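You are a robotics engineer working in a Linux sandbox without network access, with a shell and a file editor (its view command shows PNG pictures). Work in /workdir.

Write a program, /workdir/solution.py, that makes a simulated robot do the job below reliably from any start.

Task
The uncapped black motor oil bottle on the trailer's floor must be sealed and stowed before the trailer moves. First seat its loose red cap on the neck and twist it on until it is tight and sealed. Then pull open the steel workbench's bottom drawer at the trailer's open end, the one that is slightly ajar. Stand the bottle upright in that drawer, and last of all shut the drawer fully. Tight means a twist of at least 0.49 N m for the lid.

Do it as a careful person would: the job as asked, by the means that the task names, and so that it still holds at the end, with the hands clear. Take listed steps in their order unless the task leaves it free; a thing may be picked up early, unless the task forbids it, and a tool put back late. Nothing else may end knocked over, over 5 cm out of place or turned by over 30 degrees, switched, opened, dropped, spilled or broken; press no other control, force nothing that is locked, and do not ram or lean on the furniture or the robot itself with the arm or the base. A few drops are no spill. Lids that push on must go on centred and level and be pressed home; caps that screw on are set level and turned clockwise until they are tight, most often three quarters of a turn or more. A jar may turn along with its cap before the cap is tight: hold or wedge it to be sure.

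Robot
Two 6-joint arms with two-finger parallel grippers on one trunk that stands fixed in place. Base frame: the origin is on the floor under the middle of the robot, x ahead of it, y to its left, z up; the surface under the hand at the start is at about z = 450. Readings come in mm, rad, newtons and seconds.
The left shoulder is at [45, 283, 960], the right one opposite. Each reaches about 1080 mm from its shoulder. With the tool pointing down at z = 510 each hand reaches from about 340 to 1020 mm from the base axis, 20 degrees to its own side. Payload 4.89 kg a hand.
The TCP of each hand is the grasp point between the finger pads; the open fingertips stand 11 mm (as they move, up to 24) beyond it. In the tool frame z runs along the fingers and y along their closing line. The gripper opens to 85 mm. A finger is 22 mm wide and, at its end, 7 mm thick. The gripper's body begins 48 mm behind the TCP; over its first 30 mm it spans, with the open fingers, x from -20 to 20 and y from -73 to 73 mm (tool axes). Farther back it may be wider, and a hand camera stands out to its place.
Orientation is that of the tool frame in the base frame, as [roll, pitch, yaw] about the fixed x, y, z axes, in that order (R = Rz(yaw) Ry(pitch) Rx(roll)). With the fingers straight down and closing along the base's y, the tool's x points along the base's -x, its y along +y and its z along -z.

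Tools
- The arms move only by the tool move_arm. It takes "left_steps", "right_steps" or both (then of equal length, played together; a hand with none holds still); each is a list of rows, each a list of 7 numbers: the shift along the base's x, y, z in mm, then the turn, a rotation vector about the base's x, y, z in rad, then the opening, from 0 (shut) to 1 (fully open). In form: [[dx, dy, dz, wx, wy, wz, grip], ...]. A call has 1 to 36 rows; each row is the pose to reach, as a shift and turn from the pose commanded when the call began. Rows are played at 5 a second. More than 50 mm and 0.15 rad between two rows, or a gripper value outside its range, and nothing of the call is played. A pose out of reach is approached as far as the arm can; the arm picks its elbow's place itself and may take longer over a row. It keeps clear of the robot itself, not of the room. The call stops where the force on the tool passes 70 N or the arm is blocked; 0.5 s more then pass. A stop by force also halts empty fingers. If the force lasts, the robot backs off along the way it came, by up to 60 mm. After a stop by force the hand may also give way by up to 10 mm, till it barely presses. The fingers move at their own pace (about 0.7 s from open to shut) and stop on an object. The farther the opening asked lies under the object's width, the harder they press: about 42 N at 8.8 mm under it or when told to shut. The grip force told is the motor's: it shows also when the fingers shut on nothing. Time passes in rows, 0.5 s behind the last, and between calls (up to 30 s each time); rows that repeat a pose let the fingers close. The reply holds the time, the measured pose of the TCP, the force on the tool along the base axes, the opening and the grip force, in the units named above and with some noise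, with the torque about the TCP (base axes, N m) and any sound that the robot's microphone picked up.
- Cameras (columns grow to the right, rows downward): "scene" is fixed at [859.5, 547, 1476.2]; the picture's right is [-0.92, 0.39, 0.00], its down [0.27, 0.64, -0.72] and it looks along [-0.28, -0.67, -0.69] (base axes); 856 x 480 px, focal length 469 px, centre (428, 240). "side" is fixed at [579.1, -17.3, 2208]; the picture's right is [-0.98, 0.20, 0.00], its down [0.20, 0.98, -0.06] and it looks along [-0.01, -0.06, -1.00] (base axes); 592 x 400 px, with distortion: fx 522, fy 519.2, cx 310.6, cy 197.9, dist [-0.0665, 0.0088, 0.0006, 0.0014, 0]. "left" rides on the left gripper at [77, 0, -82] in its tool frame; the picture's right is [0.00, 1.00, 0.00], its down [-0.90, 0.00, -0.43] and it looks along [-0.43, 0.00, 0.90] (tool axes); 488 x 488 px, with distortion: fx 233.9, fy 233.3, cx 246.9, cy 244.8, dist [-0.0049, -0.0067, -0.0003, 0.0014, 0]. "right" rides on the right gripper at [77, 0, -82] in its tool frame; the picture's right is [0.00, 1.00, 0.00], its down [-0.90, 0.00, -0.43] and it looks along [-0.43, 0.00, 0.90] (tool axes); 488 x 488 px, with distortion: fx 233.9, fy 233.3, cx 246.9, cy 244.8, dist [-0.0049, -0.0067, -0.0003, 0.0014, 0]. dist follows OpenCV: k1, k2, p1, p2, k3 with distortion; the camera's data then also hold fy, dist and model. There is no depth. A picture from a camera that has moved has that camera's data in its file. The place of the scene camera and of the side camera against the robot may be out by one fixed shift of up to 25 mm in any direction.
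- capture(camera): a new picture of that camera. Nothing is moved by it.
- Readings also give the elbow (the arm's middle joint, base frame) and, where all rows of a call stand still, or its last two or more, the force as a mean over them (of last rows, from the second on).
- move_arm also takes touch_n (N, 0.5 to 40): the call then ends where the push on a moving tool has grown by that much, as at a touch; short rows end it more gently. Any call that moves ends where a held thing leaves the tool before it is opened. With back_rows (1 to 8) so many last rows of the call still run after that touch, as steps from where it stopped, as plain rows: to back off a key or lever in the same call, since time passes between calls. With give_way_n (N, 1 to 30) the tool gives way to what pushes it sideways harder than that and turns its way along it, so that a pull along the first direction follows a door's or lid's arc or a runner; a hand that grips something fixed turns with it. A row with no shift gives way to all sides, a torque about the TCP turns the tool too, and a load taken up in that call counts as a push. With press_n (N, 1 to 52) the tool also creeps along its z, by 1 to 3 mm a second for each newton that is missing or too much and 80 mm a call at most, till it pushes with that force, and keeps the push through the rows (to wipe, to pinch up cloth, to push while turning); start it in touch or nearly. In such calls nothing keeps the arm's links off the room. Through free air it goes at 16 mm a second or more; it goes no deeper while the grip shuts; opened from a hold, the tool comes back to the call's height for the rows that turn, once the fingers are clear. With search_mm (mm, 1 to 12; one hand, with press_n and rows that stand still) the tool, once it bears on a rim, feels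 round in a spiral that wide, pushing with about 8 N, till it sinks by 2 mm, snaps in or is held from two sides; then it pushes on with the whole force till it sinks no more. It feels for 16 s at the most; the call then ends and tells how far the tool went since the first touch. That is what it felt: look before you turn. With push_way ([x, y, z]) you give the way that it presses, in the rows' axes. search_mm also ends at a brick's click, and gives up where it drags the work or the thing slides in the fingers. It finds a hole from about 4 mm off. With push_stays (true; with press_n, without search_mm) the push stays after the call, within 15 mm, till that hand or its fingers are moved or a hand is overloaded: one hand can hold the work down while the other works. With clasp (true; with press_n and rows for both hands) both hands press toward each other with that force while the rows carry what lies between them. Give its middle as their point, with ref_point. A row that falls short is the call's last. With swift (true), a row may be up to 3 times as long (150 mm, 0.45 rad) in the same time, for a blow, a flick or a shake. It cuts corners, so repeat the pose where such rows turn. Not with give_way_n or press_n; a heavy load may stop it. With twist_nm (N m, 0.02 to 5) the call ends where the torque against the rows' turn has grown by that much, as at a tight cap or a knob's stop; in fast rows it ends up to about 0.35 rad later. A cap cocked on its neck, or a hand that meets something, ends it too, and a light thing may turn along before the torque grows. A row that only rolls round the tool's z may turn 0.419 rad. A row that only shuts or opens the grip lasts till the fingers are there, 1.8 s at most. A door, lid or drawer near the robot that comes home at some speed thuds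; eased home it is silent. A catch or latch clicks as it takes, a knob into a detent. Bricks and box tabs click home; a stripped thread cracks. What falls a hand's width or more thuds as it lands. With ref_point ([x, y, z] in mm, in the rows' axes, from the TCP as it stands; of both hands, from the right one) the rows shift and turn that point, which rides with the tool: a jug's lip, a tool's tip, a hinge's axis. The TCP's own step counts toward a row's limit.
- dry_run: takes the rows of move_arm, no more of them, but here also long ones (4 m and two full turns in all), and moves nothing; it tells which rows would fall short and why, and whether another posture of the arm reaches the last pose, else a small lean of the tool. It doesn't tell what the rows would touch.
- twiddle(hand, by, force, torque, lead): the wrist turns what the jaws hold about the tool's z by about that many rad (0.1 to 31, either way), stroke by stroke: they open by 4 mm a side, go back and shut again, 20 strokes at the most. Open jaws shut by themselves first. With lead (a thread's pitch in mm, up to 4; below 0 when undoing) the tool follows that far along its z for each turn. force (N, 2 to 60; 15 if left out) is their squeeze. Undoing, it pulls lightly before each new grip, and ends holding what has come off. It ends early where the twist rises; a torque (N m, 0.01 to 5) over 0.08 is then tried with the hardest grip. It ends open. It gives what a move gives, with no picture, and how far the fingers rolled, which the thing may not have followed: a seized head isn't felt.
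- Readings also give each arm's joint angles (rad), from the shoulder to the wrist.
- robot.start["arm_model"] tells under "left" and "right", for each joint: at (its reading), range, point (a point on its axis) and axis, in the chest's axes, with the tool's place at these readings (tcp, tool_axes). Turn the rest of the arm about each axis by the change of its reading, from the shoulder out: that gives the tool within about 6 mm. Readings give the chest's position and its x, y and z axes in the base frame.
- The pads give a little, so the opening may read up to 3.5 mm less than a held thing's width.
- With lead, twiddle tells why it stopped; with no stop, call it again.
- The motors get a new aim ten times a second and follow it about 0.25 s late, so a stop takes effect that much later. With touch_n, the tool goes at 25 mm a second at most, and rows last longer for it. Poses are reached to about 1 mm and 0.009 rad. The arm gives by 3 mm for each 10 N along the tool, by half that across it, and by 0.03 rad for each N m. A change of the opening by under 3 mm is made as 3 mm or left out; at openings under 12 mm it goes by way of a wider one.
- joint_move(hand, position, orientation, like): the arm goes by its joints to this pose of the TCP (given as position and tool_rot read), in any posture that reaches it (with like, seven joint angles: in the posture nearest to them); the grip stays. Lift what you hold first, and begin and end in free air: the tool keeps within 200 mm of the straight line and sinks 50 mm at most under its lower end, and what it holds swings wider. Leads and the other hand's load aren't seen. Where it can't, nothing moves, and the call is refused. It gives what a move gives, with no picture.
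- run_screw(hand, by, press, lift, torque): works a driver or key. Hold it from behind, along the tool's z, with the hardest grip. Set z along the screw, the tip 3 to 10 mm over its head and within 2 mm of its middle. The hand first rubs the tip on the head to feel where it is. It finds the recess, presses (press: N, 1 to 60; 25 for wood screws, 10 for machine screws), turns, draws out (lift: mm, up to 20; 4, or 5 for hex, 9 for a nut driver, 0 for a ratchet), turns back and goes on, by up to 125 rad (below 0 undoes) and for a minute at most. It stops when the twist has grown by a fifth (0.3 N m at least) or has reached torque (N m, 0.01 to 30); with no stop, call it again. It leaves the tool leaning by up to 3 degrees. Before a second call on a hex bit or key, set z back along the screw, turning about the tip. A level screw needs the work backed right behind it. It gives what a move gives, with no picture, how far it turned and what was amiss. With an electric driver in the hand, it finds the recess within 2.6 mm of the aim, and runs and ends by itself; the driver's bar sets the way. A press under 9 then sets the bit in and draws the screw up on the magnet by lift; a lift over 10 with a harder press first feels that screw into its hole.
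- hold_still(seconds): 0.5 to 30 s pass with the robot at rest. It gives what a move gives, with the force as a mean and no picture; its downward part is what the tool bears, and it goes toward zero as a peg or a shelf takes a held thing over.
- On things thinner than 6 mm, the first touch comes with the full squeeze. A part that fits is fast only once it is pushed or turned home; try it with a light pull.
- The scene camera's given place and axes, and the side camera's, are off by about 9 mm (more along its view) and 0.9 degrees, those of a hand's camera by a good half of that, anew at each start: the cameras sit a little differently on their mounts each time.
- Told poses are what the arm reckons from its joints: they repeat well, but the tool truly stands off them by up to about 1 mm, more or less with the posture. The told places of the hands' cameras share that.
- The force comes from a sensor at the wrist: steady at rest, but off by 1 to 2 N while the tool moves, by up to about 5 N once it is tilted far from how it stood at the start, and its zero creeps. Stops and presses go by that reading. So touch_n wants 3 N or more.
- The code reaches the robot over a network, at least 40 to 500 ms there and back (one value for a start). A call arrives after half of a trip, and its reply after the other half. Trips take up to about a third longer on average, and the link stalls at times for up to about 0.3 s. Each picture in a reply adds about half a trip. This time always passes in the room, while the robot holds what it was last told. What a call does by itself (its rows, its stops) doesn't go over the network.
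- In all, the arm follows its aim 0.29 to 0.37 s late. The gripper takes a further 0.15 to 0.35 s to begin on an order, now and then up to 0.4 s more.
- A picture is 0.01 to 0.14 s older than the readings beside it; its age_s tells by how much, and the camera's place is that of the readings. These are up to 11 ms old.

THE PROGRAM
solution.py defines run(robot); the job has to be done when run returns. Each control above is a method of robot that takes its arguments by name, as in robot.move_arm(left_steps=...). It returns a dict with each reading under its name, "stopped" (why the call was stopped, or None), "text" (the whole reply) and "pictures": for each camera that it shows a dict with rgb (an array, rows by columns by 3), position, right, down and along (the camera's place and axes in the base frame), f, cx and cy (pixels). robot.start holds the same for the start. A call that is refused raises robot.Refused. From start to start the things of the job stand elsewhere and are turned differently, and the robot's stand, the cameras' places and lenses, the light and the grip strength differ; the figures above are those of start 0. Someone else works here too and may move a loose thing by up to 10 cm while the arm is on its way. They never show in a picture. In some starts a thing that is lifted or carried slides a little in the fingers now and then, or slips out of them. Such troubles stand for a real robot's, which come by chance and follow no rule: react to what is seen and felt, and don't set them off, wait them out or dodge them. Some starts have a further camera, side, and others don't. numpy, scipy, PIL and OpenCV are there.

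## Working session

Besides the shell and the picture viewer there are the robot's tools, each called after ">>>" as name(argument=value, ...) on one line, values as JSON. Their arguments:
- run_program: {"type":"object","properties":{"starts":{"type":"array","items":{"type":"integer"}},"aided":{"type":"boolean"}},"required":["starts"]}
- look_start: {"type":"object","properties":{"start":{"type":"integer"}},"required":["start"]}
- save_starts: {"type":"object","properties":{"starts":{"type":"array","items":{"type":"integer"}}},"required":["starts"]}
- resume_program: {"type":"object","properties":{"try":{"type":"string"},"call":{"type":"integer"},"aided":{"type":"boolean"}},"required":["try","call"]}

Start 0 reads:
time_s: 0.0
left_position: [645.2, 220.7, 1036.8]
left_tool_rot: [3.141, 0.0, 3.14]
left_ft_force: [0.0, 0.0, 0.0]
left_ft_torque: [0.0, 0.0, 0.0]
left_opening: 85.2
left_grasp_force: 0.1
left_joint angles: [0.11, 0.291, 0.0, 1.508, 1.798, 1.571, 0.108]
left_elbow: [180.0, 400.0, 1367.0]
right_position: [432.2, -196.0, 1024.5]
right_tool_rot: [-3.14, 0.002, 3.142]
right_ft_force: [0.0, 0.0, 0.0]
right_ft_torque: [0.0, 0.0, 0.0]
right_opening: 85.2
right_grasp_force: 0.0
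right_joint angles: [0.229, -0.147, 0.0, 2.012, 1.868, 1.573, 0.229]
right_elbow: [-1.8, -426.9, 1380.0]
chest position: [0.1, 0.1, 960.0]
chest axes: [[1.0, 0.0, 0.0], [0.0, 1.0, 0.0], [0.0, 0.0, 1.0]]
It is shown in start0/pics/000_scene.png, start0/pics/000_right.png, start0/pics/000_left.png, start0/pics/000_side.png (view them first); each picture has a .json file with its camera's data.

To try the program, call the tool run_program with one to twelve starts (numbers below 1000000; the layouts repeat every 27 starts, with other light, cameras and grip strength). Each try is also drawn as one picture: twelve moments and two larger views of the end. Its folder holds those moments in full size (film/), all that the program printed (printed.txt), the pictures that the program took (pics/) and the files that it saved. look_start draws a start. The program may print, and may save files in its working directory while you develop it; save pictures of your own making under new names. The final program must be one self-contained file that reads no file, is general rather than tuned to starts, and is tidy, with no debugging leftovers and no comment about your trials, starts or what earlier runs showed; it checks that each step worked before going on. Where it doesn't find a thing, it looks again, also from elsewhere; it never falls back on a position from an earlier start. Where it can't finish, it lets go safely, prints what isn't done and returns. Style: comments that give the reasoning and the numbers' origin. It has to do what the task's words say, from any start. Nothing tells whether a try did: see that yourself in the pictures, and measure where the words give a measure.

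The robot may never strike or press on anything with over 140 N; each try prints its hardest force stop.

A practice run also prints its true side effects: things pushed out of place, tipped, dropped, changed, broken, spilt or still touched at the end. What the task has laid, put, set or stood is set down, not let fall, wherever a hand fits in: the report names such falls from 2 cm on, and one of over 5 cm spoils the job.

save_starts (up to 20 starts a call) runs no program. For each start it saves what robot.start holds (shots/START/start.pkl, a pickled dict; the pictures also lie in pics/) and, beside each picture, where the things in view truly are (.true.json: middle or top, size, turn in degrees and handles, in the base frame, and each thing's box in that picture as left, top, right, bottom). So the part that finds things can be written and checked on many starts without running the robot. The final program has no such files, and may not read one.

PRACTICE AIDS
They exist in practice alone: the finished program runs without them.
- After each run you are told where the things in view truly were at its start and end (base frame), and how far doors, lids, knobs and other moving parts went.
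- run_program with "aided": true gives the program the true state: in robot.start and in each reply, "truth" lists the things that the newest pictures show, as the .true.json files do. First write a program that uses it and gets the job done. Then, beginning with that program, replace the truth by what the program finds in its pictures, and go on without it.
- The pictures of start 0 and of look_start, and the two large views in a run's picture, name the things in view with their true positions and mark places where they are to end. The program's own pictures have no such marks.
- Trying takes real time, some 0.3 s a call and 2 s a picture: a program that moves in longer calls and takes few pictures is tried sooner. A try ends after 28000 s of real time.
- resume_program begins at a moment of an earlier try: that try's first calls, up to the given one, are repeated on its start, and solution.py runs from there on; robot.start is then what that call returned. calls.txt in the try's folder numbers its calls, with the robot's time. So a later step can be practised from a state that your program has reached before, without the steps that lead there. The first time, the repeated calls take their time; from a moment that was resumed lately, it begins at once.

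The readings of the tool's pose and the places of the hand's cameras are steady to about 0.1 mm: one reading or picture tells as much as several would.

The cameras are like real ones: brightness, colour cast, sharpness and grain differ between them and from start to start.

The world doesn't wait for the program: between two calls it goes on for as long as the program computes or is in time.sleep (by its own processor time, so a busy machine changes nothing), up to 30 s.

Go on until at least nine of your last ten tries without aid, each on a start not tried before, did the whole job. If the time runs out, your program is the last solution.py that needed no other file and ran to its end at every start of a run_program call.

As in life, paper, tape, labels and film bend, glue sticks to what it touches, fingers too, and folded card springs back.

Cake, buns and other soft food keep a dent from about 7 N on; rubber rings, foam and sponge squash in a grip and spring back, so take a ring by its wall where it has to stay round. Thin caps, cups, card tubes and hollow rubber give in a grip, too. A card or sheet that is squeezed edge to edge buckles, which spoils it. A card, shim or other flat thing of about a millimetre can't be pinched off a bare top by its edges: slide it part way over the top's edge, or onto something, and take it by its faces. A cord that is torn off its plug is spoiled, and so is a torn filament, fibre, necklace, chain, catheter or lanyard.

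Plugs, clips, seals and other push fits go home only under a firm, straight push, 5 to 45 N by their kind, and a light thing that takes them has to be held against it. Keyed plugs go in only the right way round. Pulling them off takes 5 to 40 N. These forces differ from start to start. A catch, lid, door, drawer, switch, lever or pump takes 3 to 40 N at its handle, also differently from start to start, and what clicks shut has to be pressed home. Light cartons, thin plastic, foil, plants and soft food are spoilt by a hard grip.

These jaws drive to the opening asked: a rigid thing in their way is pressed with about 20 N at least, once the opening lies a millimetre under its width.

```bash
cd /workdir; ls -laR . | head -50; for f in start0/pics/*.json; do echo $f; cat $f; echo; done; nproc; free -g; python3 -V
```

```text
.:
total 16
drwxr-xr-x  4 agent agent 4096 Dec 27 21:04 .
drwxr-xr-x 22 root  root  4096 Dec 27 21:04 ..
drwxr-xr-x  2 agent agent 4096 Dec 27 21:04 pics
drwxr-xr-x  3 agent agent 4096 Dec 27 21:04 start0

./pics:
total 8
drwxr-xr-x 2 agent agent 4096 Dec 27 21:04 .
drwxr-xr-x 4 agent agent 4096 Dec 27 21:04 ..

./start0:
total 12
drwxr-xr-x 3 agent agent 4096 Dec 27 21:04 .
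drwxr-xr-x 4 agent agent 4096 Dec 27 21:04 ..
drwxr-xr-x 2 agent agent 4096 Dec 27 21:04 pics

./start0/pics:
total 1492
drwxr-xr-x 2 agent agent   4096 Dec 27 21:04 .
drwxr-xr-x 3 agent agent   4096 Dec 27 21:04 ..
-rw-r--r-- 1 agent agent    272 Jan  1  1970 000_left.json
-rw-r--r-- 1 agent agent 334103 Jan  1  1970 000_left.png
-rw-r--r-- 1 agent agent    276 Jan  1  1970 000_right.json
-rw-r--r-- 1 agent agent 258496 Jan  1  1970 000_right.png
-rw-r--r-- 1 agent agent    195 Jan  1  1970 000_scene.json
-rw-r--r-- 1 agent agent 567364 Jan  1  1970 000_scene.png
-rw-r--r-- 1 agent agent    272 Jan  1  1970 000_side.json
-rw-r--r-- 1 agent agent 335203 Jan  1  1970 000_side.png
start0/pics/000_left.json
{"position": [568.9, 220.7, 1118.4], "right": [0.0006, 1.0, -0.0], "down": [0.9034, -0.0005, 0.4287], "along": [0.4287, -0.0003, -0.9034], "f": 233.9, "cx": 246.9, "cy": 244.8, "fy": 233.3, "dist": [-0.0049, -0.0067, -0.0003, 0.0014, 0], "model": "radial", "age_s": 0.031}
start0/pics/000_right.json
{"position": [355.5, -196.5, 1104.8], "right": [-0.0006, 1.0, -0.0007], "down": [0.9028, 0.0008, 0.4301], "along": [0.4301, -0.0004, -0.9028], "f": 233.9, "cx": 246.9, "cy": 244.8, "fy": 233.3, "dist": [-0.0049, -0.0067, -0.0003, 0.0014, 0], "model": "radial", "age_s": 0.014}
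start0/pics/000_scene.json
{"position": [859.5, 547.0, 1476.2], "right": [-0.9217, 0.3879, 0.0], "down": [0.2674, 0.6354, -0.7244], "along": [-0.281, -0.6676, -0.6894], "f": 469.0, "cx": 428.0, "cy": 240.0, "age_s": 0.048}
start0/pics/000_side.json
{"position": [579.1, -17.3, 2208.0], "right": [-0.979, 0.204, 0.0], "down": [0.2036, 0.9769, -0.0644], "along": [-0.0131, -0.0631, -0.9979], "f": 522.0, "cx": 310.6, "cy": 197.9, "fy": 519.2, "dist": [-0.0665, 0.0088, 0.0006, 0.0014, 0], "model": "radial", "age_s": 0.059}
2
               total        used        free      shared  buff/cache   available
Mem:               3           0           3           0           0           3
Swap:              0           0           0
Python 3.13.15
```

View /workdir/start0/pics/000_scene.png

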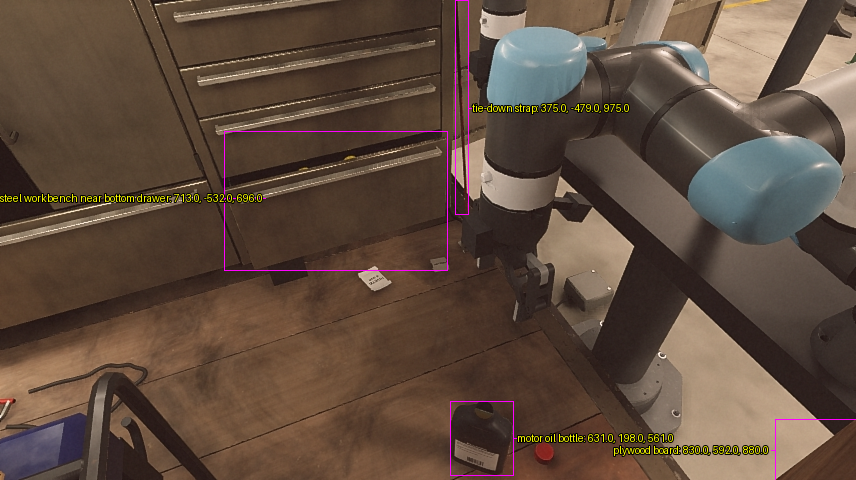

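View /workdir/start0/pics/000_right.png

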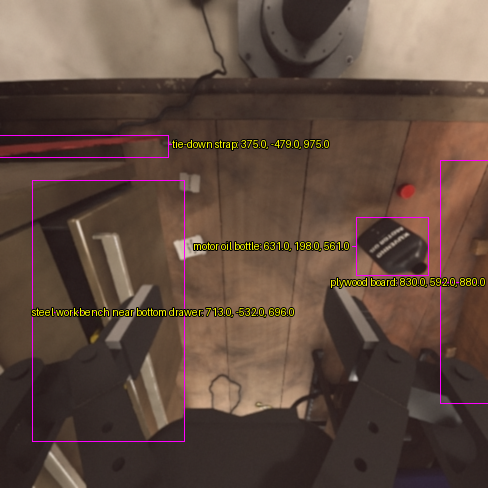

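View /workdir/start0/pics/000_left.png

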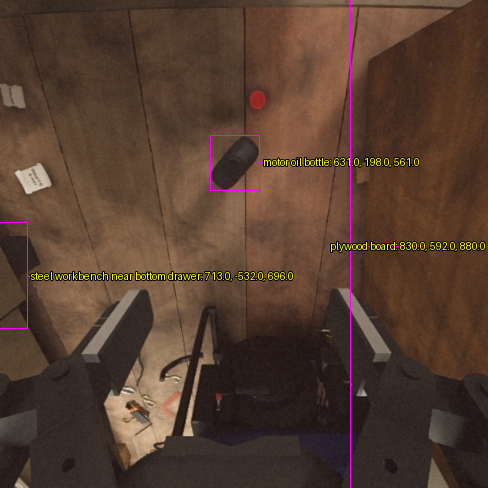

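View /workdir/start0/pics/000_side.png

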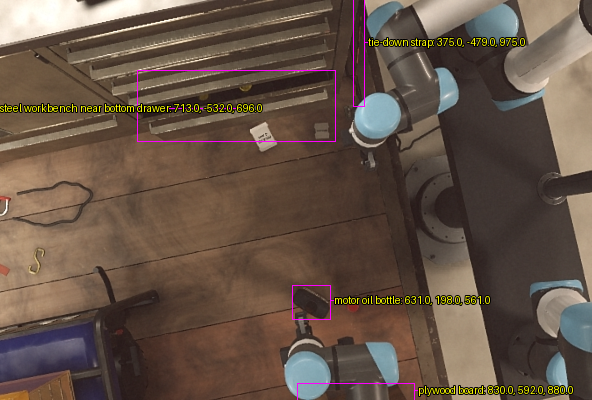

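>>> save_starts(starts=[0,1,2,3,4,5,6,7,8,9,10,11,12,13])

```text
shots/0: start.pkl, pics/000_scene.true.json, pics/000_right.true.json, pics/000_left.true.json, pics/000_side.true.json
shots/1: start.pkl, pics/000_scene.true.json, pics/000_right.true.json, pics/000_left.true.json, pics/000_side.true.json
shots/2: start.pkl, pics/000_scene.true.json, pics/000_right.true.json, pics/000_left.true.json
shots/3: start.pkl, pics/000_scene.true.json, pics/000_right.true.json, pics/000_left.true.json
shots/4: start.pkl, pics/000_scene.true.json, pics/000_right.true.json, pics/000_left.true.json, pics/000_side.true.json
shots/5: start.pkl, pics/000_scene.true.json, pics/000_right.true.json, pics/000_left.true.json, pics/000_side.true.json
shots/6: start.pkl, pics/000_scene.true.json, pics/000_right.true.json, pics/000_left.true.json, pics/000_side.true.json
shots/7: start.pkl, pics/000_scene.true.json, pics/000_right.true.json, pics/000_left.true.json, pics/000_side.true.json
shots/8: start.pkl, pics/000_scene.true.json, pics/000_right.true.json, pics/000_left.true.json
shots/9: start.pkl, pics/000_scene.true.json, pics/000_right.true.json, pics/000_left.true.json
shots/10: start.pkl, pics/000_scene.true.json, pics/000_right.true.json, pics/000_left.true.json, pics/000_side.true.json
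shots/11: start.pkl, pics/000_scene.true.json, pics/000_right.true.json, pics/000_left.true.json, pics/000_side.true.json
shots/12: start.pkl, pics/000_scene.true.json, pics/000_right.true.json, pics/000_left.true.json, pics/000_side.true.json
shots/13: start.pkl, pics/000_scene.true.json, pics/000_right.true.json, pics/000_left.true.json, pics/000_side.true.json
```

```bash
cd /workdir; ls -R shots/0; for f in shots/0/pics/*.true.json; do echo $f; cat $f; echo; done; python3 -c "
import pickle
d=pickle.load(open('shots/0/start.pkl','rb'))
for k,v in d.items():
    if k=='pictures':
        for c,p in v.items(): print(c,{a:(b if a!='rgb' else b.shape) for a,b in p.items()})
    else: print(k,':',v)
"
```

```text
shots/0:
pics
start.pkl

shots/0/pics:
000_left.json
000_left.png
000_left.true.json
000_right.json
000_right.png
000_right.true.json
000_scene.json
000_scene.png
000_scene.true.json
000_side.json
000_side.png
000_side.true.json
shots/0/pics/000_left.true.json
{"time_s": 0.0, "things": [{"name": "motor oil bottle", "centre": [631.0, 198.0, 561.0], "size": [117.0, 58.0, 223.0], "yaw": -43.0, "tilt": 0, "foot_top_z": [450.0, 673.0], "box": [210, 135, 259, 190]}, {"name": "steel workbench near bottom drawer", "centre": [713.0, -532.0, 696.0], "handles": [[713.0, -364.0, 835.0]], "moves": "slides", "axis": [0.0, 1.0, 0.0], "now": 40.0, "shut_open": [0.0, 320.0], "box": [-12, 222, 27, 328]}, {"name": "tie-down strap", "centre": [375.0, -479.0, 975.0], "corners": [[450.0, -553.0, 1405.0], [364.0, -396.0, 485.0], [364.0, -396.0, 485.0], [383.0, -551.0, 1403.0]], "top_z": 1405.0}, {"name": "plywood board", "centre": [830.0, 592.0, 880.0], "size": [100.0, 840.0, 860.0], "yaw": -80.0, "tilt": 0, "foot_top_z": [450.0, 1310.0], "box": [350, -14, 498, 503]}]}
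shots/0/pics/000_right.true.json
{"time_s": 0.0, "things": [{"name": "motor oil bottle", "centre": [631.0, 198.0, 561.0], "size": [117.0, 58.0, 223.0], "yaw": -43.0, "tilt": 0, "foot_top_z": [450.0, 673.0], "box": [356, 217, 428, 275]}, {"name": "steel workbench near bottom drawer", "centre": [713.0, -532.0, 696.0], "handles": [[713.0, -364.0, 835.0]], "moves": "slides", "axis": [0.0, 1.0, 0.0], "now": 40.0, "shut_open": [0.0, 320.0], "box": [32, 180, 184, 441]}, {"name": "tie-down strap", "centre": [375.0, -479.0, 975.0], "corners": [[450.0, -553.0, 1405.0], [364.0, -396.0, 485.0], [364.0, -396.0, 485.0], [383.0, -551.0, 1403.0]], "top_z": 1405.0, "box": [-11, 135, 168, 157]}, {"name": "plywood board", "centre": [830.0, 592.0, 880.0], "size": [100.0, 840.0, 860.0], "yaw": -80.0, "tilt": 0, "foot_top_z": [450.0, 1310.0], "box": [440, 160, 508, 403]}]}
shots/0/pics/000_scene.true.json
{"time_s": 0.0, "things": [{"name": "motor oil bottle", "centre": [631.0, 198.0, 561.0], "size": [117.0, 58.0, 223.0], "yaw": -43.0, "tilt": 0, "foot_top_z": [450.0, 673.0], "box": [450, 401, 513, 475]}, {"name": "steel workbench near bottom drawer", "centre": [713.0, -532.0, 696.0], "handles": [[713.0, -364.0, 835.0]], "moves": "slides", "axis": [0.0, 1.0, 0.0], "now": 40.0, "shut_open": [0.0, 320.0], "box": [224, 131, 447, 270]}, {"name": "tie-down strap", "centre": [375.0, -479.0, 975.0], "corners": [[450.0, -553.0, 1405.0], [364.0, -396.0, 485.0], [364.0, -396.0, 485.0], [383.0, -551.0, 1403.0]], "top_z": 1405.0, "box": [455, 0, 468, 214]}, {"name": "plywood board", "centre": [830.0, 592.0, 880.0], "size": [100.0, 840.0, 860.0], "yaw": -80.0, "tilt": 0, "foot_top_z": [450.0, 1310.0], "box": [775, 419, 856, 480]}]}
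shots/0/pics/000_side.true.json
{"time_s": 0.0, "things": [{"name": "motor oil bottle", "centre": [631.0, 198.0, 561.0], "size": [117.0, 58.0, 223.0], "yaw": -43.0, "tilt": 0, "foot_top_z": [450.0, 673.0], "box": [292, 285, 330, 319]}, {"name": "steel workbench near bottom drawer", "centre": [713.0, -532.0, 696.0], "handles": [[713.0, -364.0, 835.0]], "moves": "slides", "axis": [0.0, 1.0, 0.0], "now": 40.0, "shut_open": [0.0, 320.0], "box": [137, 70, 335, 141]}, {"name": "tie-down strap", "centre": [375.0, -479.0, 975.0], "corners": [[450.0, -553.0, 1405.0], [364.0, -396.0, 485.0], [364.0, -396.0, 485.0], [383.0, -551.0, 1403.0]], "top_z": 1405.0, "box": [353, -17, 364, 106]}, {"name": "plywood board", "centre": [830.0, 592.0, 880.0], "size": [100.0, 840.0, 860.0], "yaw": -80.0, "tilt": 0, "foot_top_z": [450.0, 1310.0], "box": [297, 383, 414, 413]}]}
stopped : None
text : time_s: 0.0
left_position: [645.2, 220.7, 1036.8]
left_tool_rot: [3.141, 0.0, 3.14]
left_ft_force: [0.0, 0.0, 0.0]
left_ft_torque: [0.0, 0.0, 0.0]
left_opening: 85.2
left_grasp_force: 0.1
left_joint angles: [0.11, 0.291, 0.0, 1.508, 1.798, 1.571, 0.108]
left_elbow: [180.0, 400.0, 1367.0]
right_position: [432.2, -196.0, 1024.5]
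right_tool_rot: [-3.14, 0.002, 3.142]
right_ft_force: [0.0, 0.0, 0.0]
right_ft_torque: [0.0, 0.0, 0.0]
right_opening: 85.2
right_grasp_force: 0.0
right_joint angles: [0.229, -0.147, 0.0, 2.012, 1.868, 1.573, 0.229]
right_elbow: [-1.8, -426.9, 1380.0]
chest position: [0.1, 0.1, 960.0]
chest axes: [[1.0, 0.0, 0.0], [0.0, 1.0, 0.0], [0.0, 0.0, 1.0]]
time_s : 0.0
left_position : [645.2, 220.7, 1036.8]
left_tool_rot : [3.141, 0.0, 3.14]
left_ft_force : [0.0, 0.0, 0.0]
left_ft_torque : [0.0, 0.0, 0.0]
left_opening : 85.2
left_grasp_force : 0.1
left_joint angles : [0.11, 0.291, 0.0, 1.508, 1.798, 1.571, 0.108]
left_elbow : [180.0, 400.0, 1367.0]
right_position : [432.2, -196.0, 1024.5]
right_tool_rot : [-3.14, 0.002, 3.142]
right_ft_force : [0.0, 0.0, 0.0]
right_ft_torque : [0.0, 0.0, 0.0]
right_opening : 85.2
right_grasp_force : 0.0
right_joint angles : [0.229, -0.147, 0.0, 2.012, 1.868, 1.573, 0.229]
right_elbow : [-1.8, -426.9, 1380.0]
chest position : [0.1, 0.1, 960.0]
chest axes : [[1.0, 0.0, 0.0], [0.0, 1.0, 0.0], [0.0, 0.0, 1.0]]
scene {'position': array([ 859.5,  547. , 1476.2]), 'right': array([-0.9217,  0.3879,  0.    ]), 'down': array([ 0.2674,  0.6354, -0.7244]), 'along': array([-0.281 , -0.6676, -0.6894]), 'f': 469.0, 'cx': 428.0, 'cy': 240.0, 'age_s': 0.048, 'rgb': (480, 856, 3)}
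right {'position': array([ 355.5, -196.5, 1104.8]), 'right': array([-6.e-04,  1.e+00, -7.e-04]), 'down': array([9.028e-01, 8.000e-04, 4.301e-01]), 'along': array([ 4.301e-01, -4.000e-04, -9.028e-01]), 'f': 233.9, 'cx': 246.9, 'cy': 244.8, 'fy': 233.3, 'dist': array([-0.0049, -0.0067, -0.0003,  0.0014,  0.    ]), 'model': 'radial', 'age_s': 0.014, 'rgb': (488, 488, 3)}
left {'position': array([ 568.9,  220.7, 1118.4]), 'right': array([ 6.e-04,  1.e+00, -0.e+00]), 'down': array([ 9.034e-01, -5.000e-04,  4.287e-01]), 'along': array([ 4.287e-01, -3.000e-04, -9.034e-01]), 'f': 233.9, 'cx': 246.9, 'cy': 244.8, 'fy': 233.3, 'dist': array([-0.0049, -0.0067, -0.0003,  0.0014,  0.    ]), 'model': 'radial', 'age_s': 0.031, 'rgb': (488, 488, 3)}
side {'position': array([ 579.1,  -17.3, 2208. ]), 'right': array([-0.979,  0.204,  0.   ]), 'down': array([ 0.2036,  0.9769, -0.0644]), 'along': array([-0.0131, -0.0631, -0.9979]), 'f': 522.0, 'cx': 310.6, 'cy': 197.9, 'fy': 519.2, 'dist': array([-0.0665,  0.0088,  0.0006,  0.0014,  0.    ]), 'model': 'radial', 'age_s': 0.059, 'rgb': (400, 592, 3)}
arm_model : {'left': {'at': [0.10961, 0.29077, 0.0, 1.50709, 1.79717, 1.57045, 0.10838], 'range': [[-2.96706, 2.96706], [-1.65806, 1.95477], [0.0, 0.0], [0.03491, 2.86234], [-1.15192, 4.76475], [-2.96706, 2.96706], [-3.05433, 3.05433]], 'point': [[60.0, 420.0, 0.0], [44.9, 282.8, 0.0], [44.9, 282.8, 0.0], [180.3, 399.7, 407.2], [560.0, 357.9, 318.9], [546.1, 231.7, 318.9], [645.4, 220.7, 218.8]], 'axis': [[0.0, 0.0, -1.0], [0.1094, 0.994, 0.0], [0.0, 0.0, 0.0], [0.1094, 0.994, 0.0], [-0.1094, -0.994, 0.0], [0.994, -0.1094, -0.0008], [0.0008, 0.0002, 1.0]], 'slides': [False, False, False, False, False, False, False], 'tcp': [645.3, 220.7, 76.8], 'tool_axes': [[-1.0, 0.0013, 0.0008], [0.0013, 1.0,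 -0.0002], [-0.0008, -0.0002, -1.0]]}, 'right': {'at': [0.22881, -0.14591, 0.0, 2.01219, 1.86715, 1.57184, 0.22881], 'range': [[-2.96706, 2.96706], [-1.65806, 1.95477], [0.0, 0.0], [0.03491, 2.86234], [-1.15192, 4.76475], [-2.96706, 2.96706], [-3.05433, 3.05433]], 'point': [[60.0, -420.0, 0.0], [28.7, -285.6, 0.0], [28.7, -285.6, 0.0], [-1.8, -427.2, 420.5], [363.5, -342.2, 306.3], [334.7, -218.5, 306.3], [432.2, -195.9, 206.4]], 'axis': [[0.0, 0.0, 1.0], [-0.2268, 0.9739, 0.0], [0.0, 0.0, 0.0], [-0.2268, 0.9739, 0.0], [0.2268, -0.9739, 0.0], [-0.974, -0.2268, -0.0009], [0.0011, -0.0009, -1.0]], 'slides': [False, False, False, False, False, False, False], 'tcp': [432.3, -196.0, 64.4], 'tool_axes': [[-1.0, 0.0, -0.0011], [0.0, 1.0, -0.0009], [0.0011, -0.0009, -1.0]]}}
```

```bash
cd /workdir; cat > summ.py <<'E'
import json,glob,pickle,sys,os
for s in sorted(int(x) for x in os.listdir('shots')):
    d=pickle.load(open(f'shots/{s}/start.pkl','rb'))
    T={}
    for f in glob.glob(f'shots/{s}/pics/*.true.json'):
        for t in json.load(open(f))['things']: T[t['name']]=t
    print('==',s,'L',d['left_position'],'R',d['right_position'],d['chest position'],'scene',d['pictures']['scene']['position'], d['left_tool_rot'], d['right_tool_rot'])
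    for n,t in T.items():
        print('   ',n,{k:v for k,v in t.items() if k not in('name','box','corners','moves')})
E
python3 summ.py
python3 - <<'E'
from PIL import Image
import os
for cam,w,h,n in (('scene',640,359,3),('left',400,400,5),('right',400,400,5)):
    ss=list(range(14))
    M=Image.new('RGB',(w*n,h*((len(ss)+n-1)//n)))
    for i,s in enumerate(ss):
        M.paste(Image.open(f'/workdir/shots/{s}/pics/000_{cam}.png').resize((w,h)),(w*(i%n),h*(i//n)))
    M.save(f'/tmp/m_{cam}.png')
E
```

```text
== 0 L [645.2, 220.7, 1036.8] R [432.2, -196.0, 1024.5] [0.1, 0.1, 960.0] scene [ 859.5  547.  1476.2] [3.141, 0.0, 3.14] [-3.14, 0.002, 3.142]
    motor oil bottle {'centre': [631.0, 198.0, 561.0], 'size': [117.0, 58.0, 223.0], 'yaw': -43.0, 'tilt': 0, 'foot_top_z': [450.0, 673.0]}
    steel workbench near bottom drawer {'centre': [713.0, -532.0, 696.0], 'handles': [[713.0, -364.0, 835.0]], 'axis': [0.0, 1.0, 0.0], 'now': 40.0, 'shut_open': [0.0, 320.0]}
    tie-down strap {'centre': [375.0, -479.0, 975.0], 'top_z': 1405.0}
    plywood board {'centre': [830.0, 592.0, 880.0], 'size': [100.0, 840.0, 860.0], 'yaw': -80.0, 'tilt': 0, 'foot_top_z': [450.0, 1310.0]}
== 1 L [539.4, 152.2, 1129.7] R [379.9, -283.8, 1120.5] [0.1, -0.0, 959.9] scene [1050.6  211.  1697.4] [3.142, 0.0, -3.141] [-3.141, 0.0, 3.141]
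    motor oil bottle {'centre': [438.0, 90.0, 561.0], 'size': [117.0, 58.0, 223.0], 'yaw': 103.0, 'tilt': 0, 'foot_top_z': [450.0, 673.0]}
    steel workbench near bottom drawer {'centre': [713.0, -532.0, 696.0], 'handles': [[713.0, -364.0, 835.0]], 'axis': [0.0, 1.0, 0.0], 'now': 40.0, 'shut_open': [0.0, 320.0]}
    steel workbench near bottom drawer inside {'top': [713.0, -595.0, 610.0], 'size': [499.0, 370.0], 'yaw': -180.0}
    tie-down strap {'centre': [375.0, -479.0, 975.0], 'top_z': 1405.0}
== 2 L [583.4, 210.0, 1049.7] R [420.9, -219.1, 1096.7] [0.1, 0.0, 959.9] scene [ 538.6   82.  1807.9] [-3.142, 0.0, -3.141] [3.14, 0.0, -3.142]
    motor oil bottle {'centre': [636.0, 101.0, 561.0], 'size': [117.0, 58.0, 223.0], 'yaw': -79.0, 'tilt': 0, 'foot_top_z': [450.0, 673.0]}
    steel workbench near bottom drawer {'centre': [713.0, -532.0, 696.0], 'handles': [[713.0, -364.0, 835.0]], 'axis': [0.0, 1.0, 0.0], 'now': 40.0, 'shut_open': [0.0, 320.0]}
    tie-down strap {'centre': [375.0, -479.0, 975.0], 'top_z': 1405.0}
== 3 L [617.0, 200.3, 1057.6] R [403.8, -248.9, 1043.8] [-0.1, 0.0, 960.1] scene [1544.3  589.2 2167.1] [-3.141, 0.0, -3.141] [-3.142, 0.0, 3.142]
    motor oil bottle {'centre': [708.0, 229.0, 561.0], 'size': [117.0, 58.0, 223.0], 'yaw': -180.0, 'tilt': 0, 'foot_top_z': [450.0, 673.0]}
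    steel workbench near bottom drawer {'centre': [713.0, -532.0, 696.0], 'handles': [[713.0, -364.0, 835.0]], 'axis': [0.0, 1.0, 0.0], 'now': 40.0, 'shut_open': [0.0, 320.0]}
    steel workbench near bottom drawer inside {'top': [713.0, -595.0, 610.0], 'size': [499.0, 370.0], 'yaw': -180.0}
    tie-down strap {'centre': [375.0, -479.0, 975.0], 'top_z': 1405.0}
== 4 L [626.5, 172.6, 1049.4] R [337.2, -192.2, 1115.4] [0.1, -0.0, 960.0] scene [1347.7  316.1 1907.1] [3.141, 0.0, -3.142] [3.14, 0.0, 3.141]
    motor oil bottle {'centre': [620.0, 77.0, 561.0], 'size': [117.0, 58.0, 223.0], 'yaw': -85.0, 'tilt': 0, 'foot_top_z': [450.0, 673.0]}
    steel workbench near bottom drawer {'centre': [713.0, -532.0, 696.0], 'handles': [[713.0, -364.0, 835.0]], 'axis': [0.0, 1.0, 0.0], 'now': 40.0, 'shut_open': [0.0, 320.0]}
    steel workbench near bottom drawer inside {'top': [713.0, -595.0, 610.0], 'size': [499.0, 370.0], 'yaw': -180.0}
    tie-down strap {'centre': [375.0, -479.0, 975.0], 'top_z': 1405.0}
== 5 L [600.9, 196.2, 1125.0] R [371.9, -294.2, 1095.7] [-0.1, -0.1, 960.0] scene [1535.   599.8 2149.1] [-3.141, 0.0, -3.141] [-3.141, 0.0, 3.142]
    motor oil bottle {'centre': [516.0, 45.0, 561.0], 'size': [117.0, 58.0, 223.0], 'yaw': 61.0, 'tilt': 0, 'foot_top_z': [450.0, 673.0]}
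    steel workbench near bottom drawer {'centre': [713.0, -532.0, 696.0], 'handles': [[713.0, -364.0, 835.0]], 'axis': [0.0, 1.0, 0.0], 'now': 40.0, 'shut_open': [0.0, 320.0]}
    steel workbench near bottom drawer inside {'top': [713.0, -595.0, 610.0], 'size': [499.0, 370.0], 'yaw': -180.0}
    tie-down strap {'centre': [375.0, -479.0, 975.0], 'top_z': 1405.0}
    bottle jack box {'centre': [478.0, 628.0, 1105.0], 'size': [105.0, 100.0, 270.0], 'yaw': -84.0, 'tilt': 0, 'foot_top_z': [970.0, 1240.0]}
== 6 L [530.5, 181.3, 1034.8] R [408.0, -241.5, 1085.2] [-0.1, -0.0, 960.0] scene [1334.2  378.  1880.3] [-3.141, 0.0, 3.142] [-3.142, -0.002, 3.141]
    motor oil bottle {'centre': [518.0, 69.0, 561.0], 'size': [117.0, 58.0, 223.0], 'yaw': -52.0, 'tilt': 0, 'foot_top_z': [450.0, 673.0]}
    steel workbench near bottom drawer {'centre': [713.0, -532.0, 696.0], 'handles': [[713.0, -364.0, 835.0]], 'axis': [0.0, 1.0, 0.0], 'now': 40.0, 'shut_open': [0.0, 320.0]}
    tie-down strap {'centre': [375.0, -479.0, 975.0], 'top_z': 1405.0}
== 7 L [597.7, 192.6, 1074.4] R [427.9, -204.7, 1025.5] [-0.0, 0.1, 960.1] scene [1293.9   99.6 1586.9] [-3.14, 0.0, -3.141] [3.14, 0.0, -3.141]
    motor oil bottle {'centre': [579.0, 128.0, 561.0], 'size': [117.0, 58.0, 223.0], 'yaw': 113.0, 'tilt': 0, 'foot_top_z': [450.0, 673.0]}
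    steel workbench near bottom drawer {'centre': [713.0, -532.0, 696.0], 'handles': [[713.0, -364.0, 835.0]], 'axis': [0.0, 1.0, 0.0], 'now': 40.0, 'shut_open': [0.0, 320.0]}
    steel workbench near bottom drawer inside {'top': [713.0, -595.0, 610.0], 'size': [499.0, 370.0], 'yaw': -180.0}
    tie-down strap {'centre': [375.0, -479.0, 975.0], 'top_z': 1405.0}
== 8 L [552.3, 94.8, 1083.4] R [413.8, -232.1, 1022.1] [0.0, 0.0, 960.1] scene [ -12.   -43.2 1457. ] [-3.142, 0.0, -3.141] [-3.142, 0.0, -3.14]
    motor oil bottle {'centre': [508.0, 22.0, 561.0], 'size': [117.0, 58.0, 223.0], 'yaw': 96.0, 'tilt': 0, 'foot_top_z': [450.0, 673.0]}
    steel workbench near bottom drawer {'centre': [713.0, -532.0, 696.0], 'handles': [[713.0, -364.0, 835.0]], 'axis': [0.0, 1.0, 0.0], 'now': 40.0, 'shut_open': [0.0, 320.0]}
    steel workbench near bottom drawer inside {'top': [713.0, -595.0, 610.0], 'size': [499.0, 370.0], 'yaw': -180.0}
    tie-down strap {'centre': [375.0, -479.0, 975.0], 'top_z': 1405.0}
== 9 L [618.0, 200.0, 1078.6] R [416.4, -226.4, 1052.6] [-0.1, -0.1, 959.9] scene [ 593.9  132.8 2164.3] [-3.142, 0.0, -3.141] [-3.141, 0.0, 3.142]
    motor oil bottle {'centre': [748.0, 128.0, 561.0], 'size': [117.0, 58.0, 223.0], 'yaw': -167.0, 'tilt': 0, 'foot_top_z': [450.0, 673.0]}
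    steel workbench near bottom drawer {'centre': [713.0, -532.0, 696.0], 'handles': [[713.0, -364.0, 835.0]], 'axis': [0.0, 1.0, 0.0], 'now': 40.0, 'shut_open': [0.0, 320.0]}
    steel workbench near bottom drawer inside {'top': [713.0, -595.0, 610.0], 'size': [499.0, 370.0], 'yaw': -180.0}
    tie-down strap {'centre': [375.0, -479.0, 975.0], 'top_z': 1405.0}
== 10 L [592.7, 102.6, 1026.8] R [434.7, -353.6, 1064.9] [0.1, 0.1, 959.9] scene [1560.2  485.6 2201.2] [-3.142, 0.0, -3.142] [-3.141, 0.0, -3.141]
    motor oil bottle {'centre': [601.0, -36.0, 561.0], 'size': [117.0, 58.0, 223.0], 'yaw': 66.0, 'tilt': 0, 'foot_top_z': [450.0, 673.0]}
    steel workbench near bottom drawer {'centre': [713.0, -532.0, 696.0], 'handles': [[713.0, -364.0, 835.0]], 'axis': [0.0, 1.0, 0.0], 'now': 40.0, 'shut_open': [0.0, 320.0]}
    steel workbench near bottom drawer inside {'top': [713.0, -595.0, 610.0], 'size': [499.0, 370.0], 'yaw': -180.0}
    tie-down strap {'centre': [375.0, -479.0, 975.0], 'top_z': 1405.0}
    steel workbench near third drawer {'centre': [713.0, -588.0, 1039.0], 'handles': [[713.0, -404.0, 1090.0]], 'axis': [0.0, 1.0, 0.0], 'now': 0.0, 'shut_open': [0.0, 320.0]}
    steel workbench near fourth drawer {'centre': [713.0, -586.0, 1148.0], 'handles': [[713.0, -404.0, 1205.0]], 'axis': [0.0, 1.0, 0.0], 'now': 0.0, 'shut_open': [0.0, 320.0]}
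    steel workbench near second drawer {'centre': [713.0, -581.0, 907.0], 'handles': [[713.0, -404.0, 985.0]], 'axis': [0.0, 1.0, 0.0], 'now': 0.0, 'shut_open': [0.0, 320.0]}
    steel workbench near top drawer {'centre': [713.0, -588.0, 1258.0], 'handles': [[713.0, -404.0, 1307.0]], 'axis': [0.0, 1.0, 0.0], 'now': 0.0, 'shut_open': [0.0, 320.0]}
    power cord {'centre': [296.0, -574.0, 716.0], 'top_z': 1690.0}
    hitch ball {'centre': [615.0, -446.0, 664.0], 'size': [56.0, 56.0, 108.0], 'yaw': -160.0, 'tilt': 0, 'foot_top_z': [610.0, 718.0]}
== 11 L [619.2, 256.9, 1049.8] R [408.2, -242.1, 1061.6] [0.1, 0.0, 960.1] scene [1829.4  410.7 2038. ] [-3.14, 0.0, -3.141] [-3.142, 0.0, -3.142]
    motor oil bottle {'centre': [701.0, 167.0, 561.0], 'size': [117.0, 58.0, 223.0], 'yaw': -91.0, 'tilt': 0, 'foot_top_z': [450.0, 673.0]}
    steel workbench near bottom drawer {'centre': [713.0, -532.0, 696.0], 'handles': [[713.0, -364.0, 835.0]], 'axis': [0.0, 1.0, 0.0], 'now': 40.0, 'shut_open': [0.0, 320.0]}
    steel workbench near bottom drawer inside {'top': [713.0, -595.0, 610.0], 'size': [499.0, 370.0], 'yaw': -180.0}
    tie-down strap {'centre': [375.0, -479.0, 975.0], 'top_z': 1405.0}
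    bottle jack box {'centre': [478.0, 628.0, 1105.0], 'size': [105.0, 100.0, 270.0], 'yaw': -84.0, 'tilt': 0, 'foot_top_z': [970.0, 1240.0]}
    plywood board {'centre': [830.0, 592.0, 880.0], 'size': [100.0, 840.0, 860.0], 'yaw': -80.0, 'tilt': 0, 'foot_top_z': [450.0, 1310.0]}
== 12 L [548.8, 113.8, 1075.5] R [390.6, -269.0, 1078.3] [0.2, -0.1, 959.9] scene [1573.2  293.7 1727. ] [-3.141, 0.0, -3.142] [3.141, 0.0, -3.141]
    motor oil bottle {'centre': [517.0, 12.0, 561.0], 'size': [117.0, 58.0, 223.0], 'yaw': 156.0, 'tilt': 0, 'foot_top_z': [450.0, 673.0]}
    steel workbench near bottom drawer {'centre': [713.0, -532.0, 696.0], 'handles': [[713.0, -364.0, 835.0]], 'axis': [0.0, 1.0, 0.0], 'now': 40.0, 'shut_open': [0.0, 320.0]}
    tie-down strap {'centre': [375.0, -479.0, 975.0], 'top_z': 1405.0}
== 13 L [534.1, 168.2, 1125.1] R [392.4, -266.7, 1059.0] [0.1, -0.1, 959.9] scene [1593.9  556.1 2137.7] [-3.142, 0.0, -3.142] [3.142, 0.0, 3.141]
    motor oil bottle {'centre': [698.0, 57.0, 561.0], 'size': [117.0, 58.0, 223.0], 'yaw': -50.0, 'tilt': 0, 'foot_top_z': [450.0, 673.0]}
    steel workbench near bottom drawer {'centre': [713.0, -532.0, 696.0], 'handles': [[713.0, -364.0, 835.0]], 'axis': [0.0, 1.0, 0.0], 'now': 40.0, 'shut_open': [0.0, 320.0]}
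    steel workbench near bottom drawer inside {'top': [713.0, -595.0, 610.0], 'size': [499.0, 370.0], 'yaw': -180.0}
    tie-down strap {'centre': [375.0, -479.0, 975.0], 'top_z': 1405.0}
```

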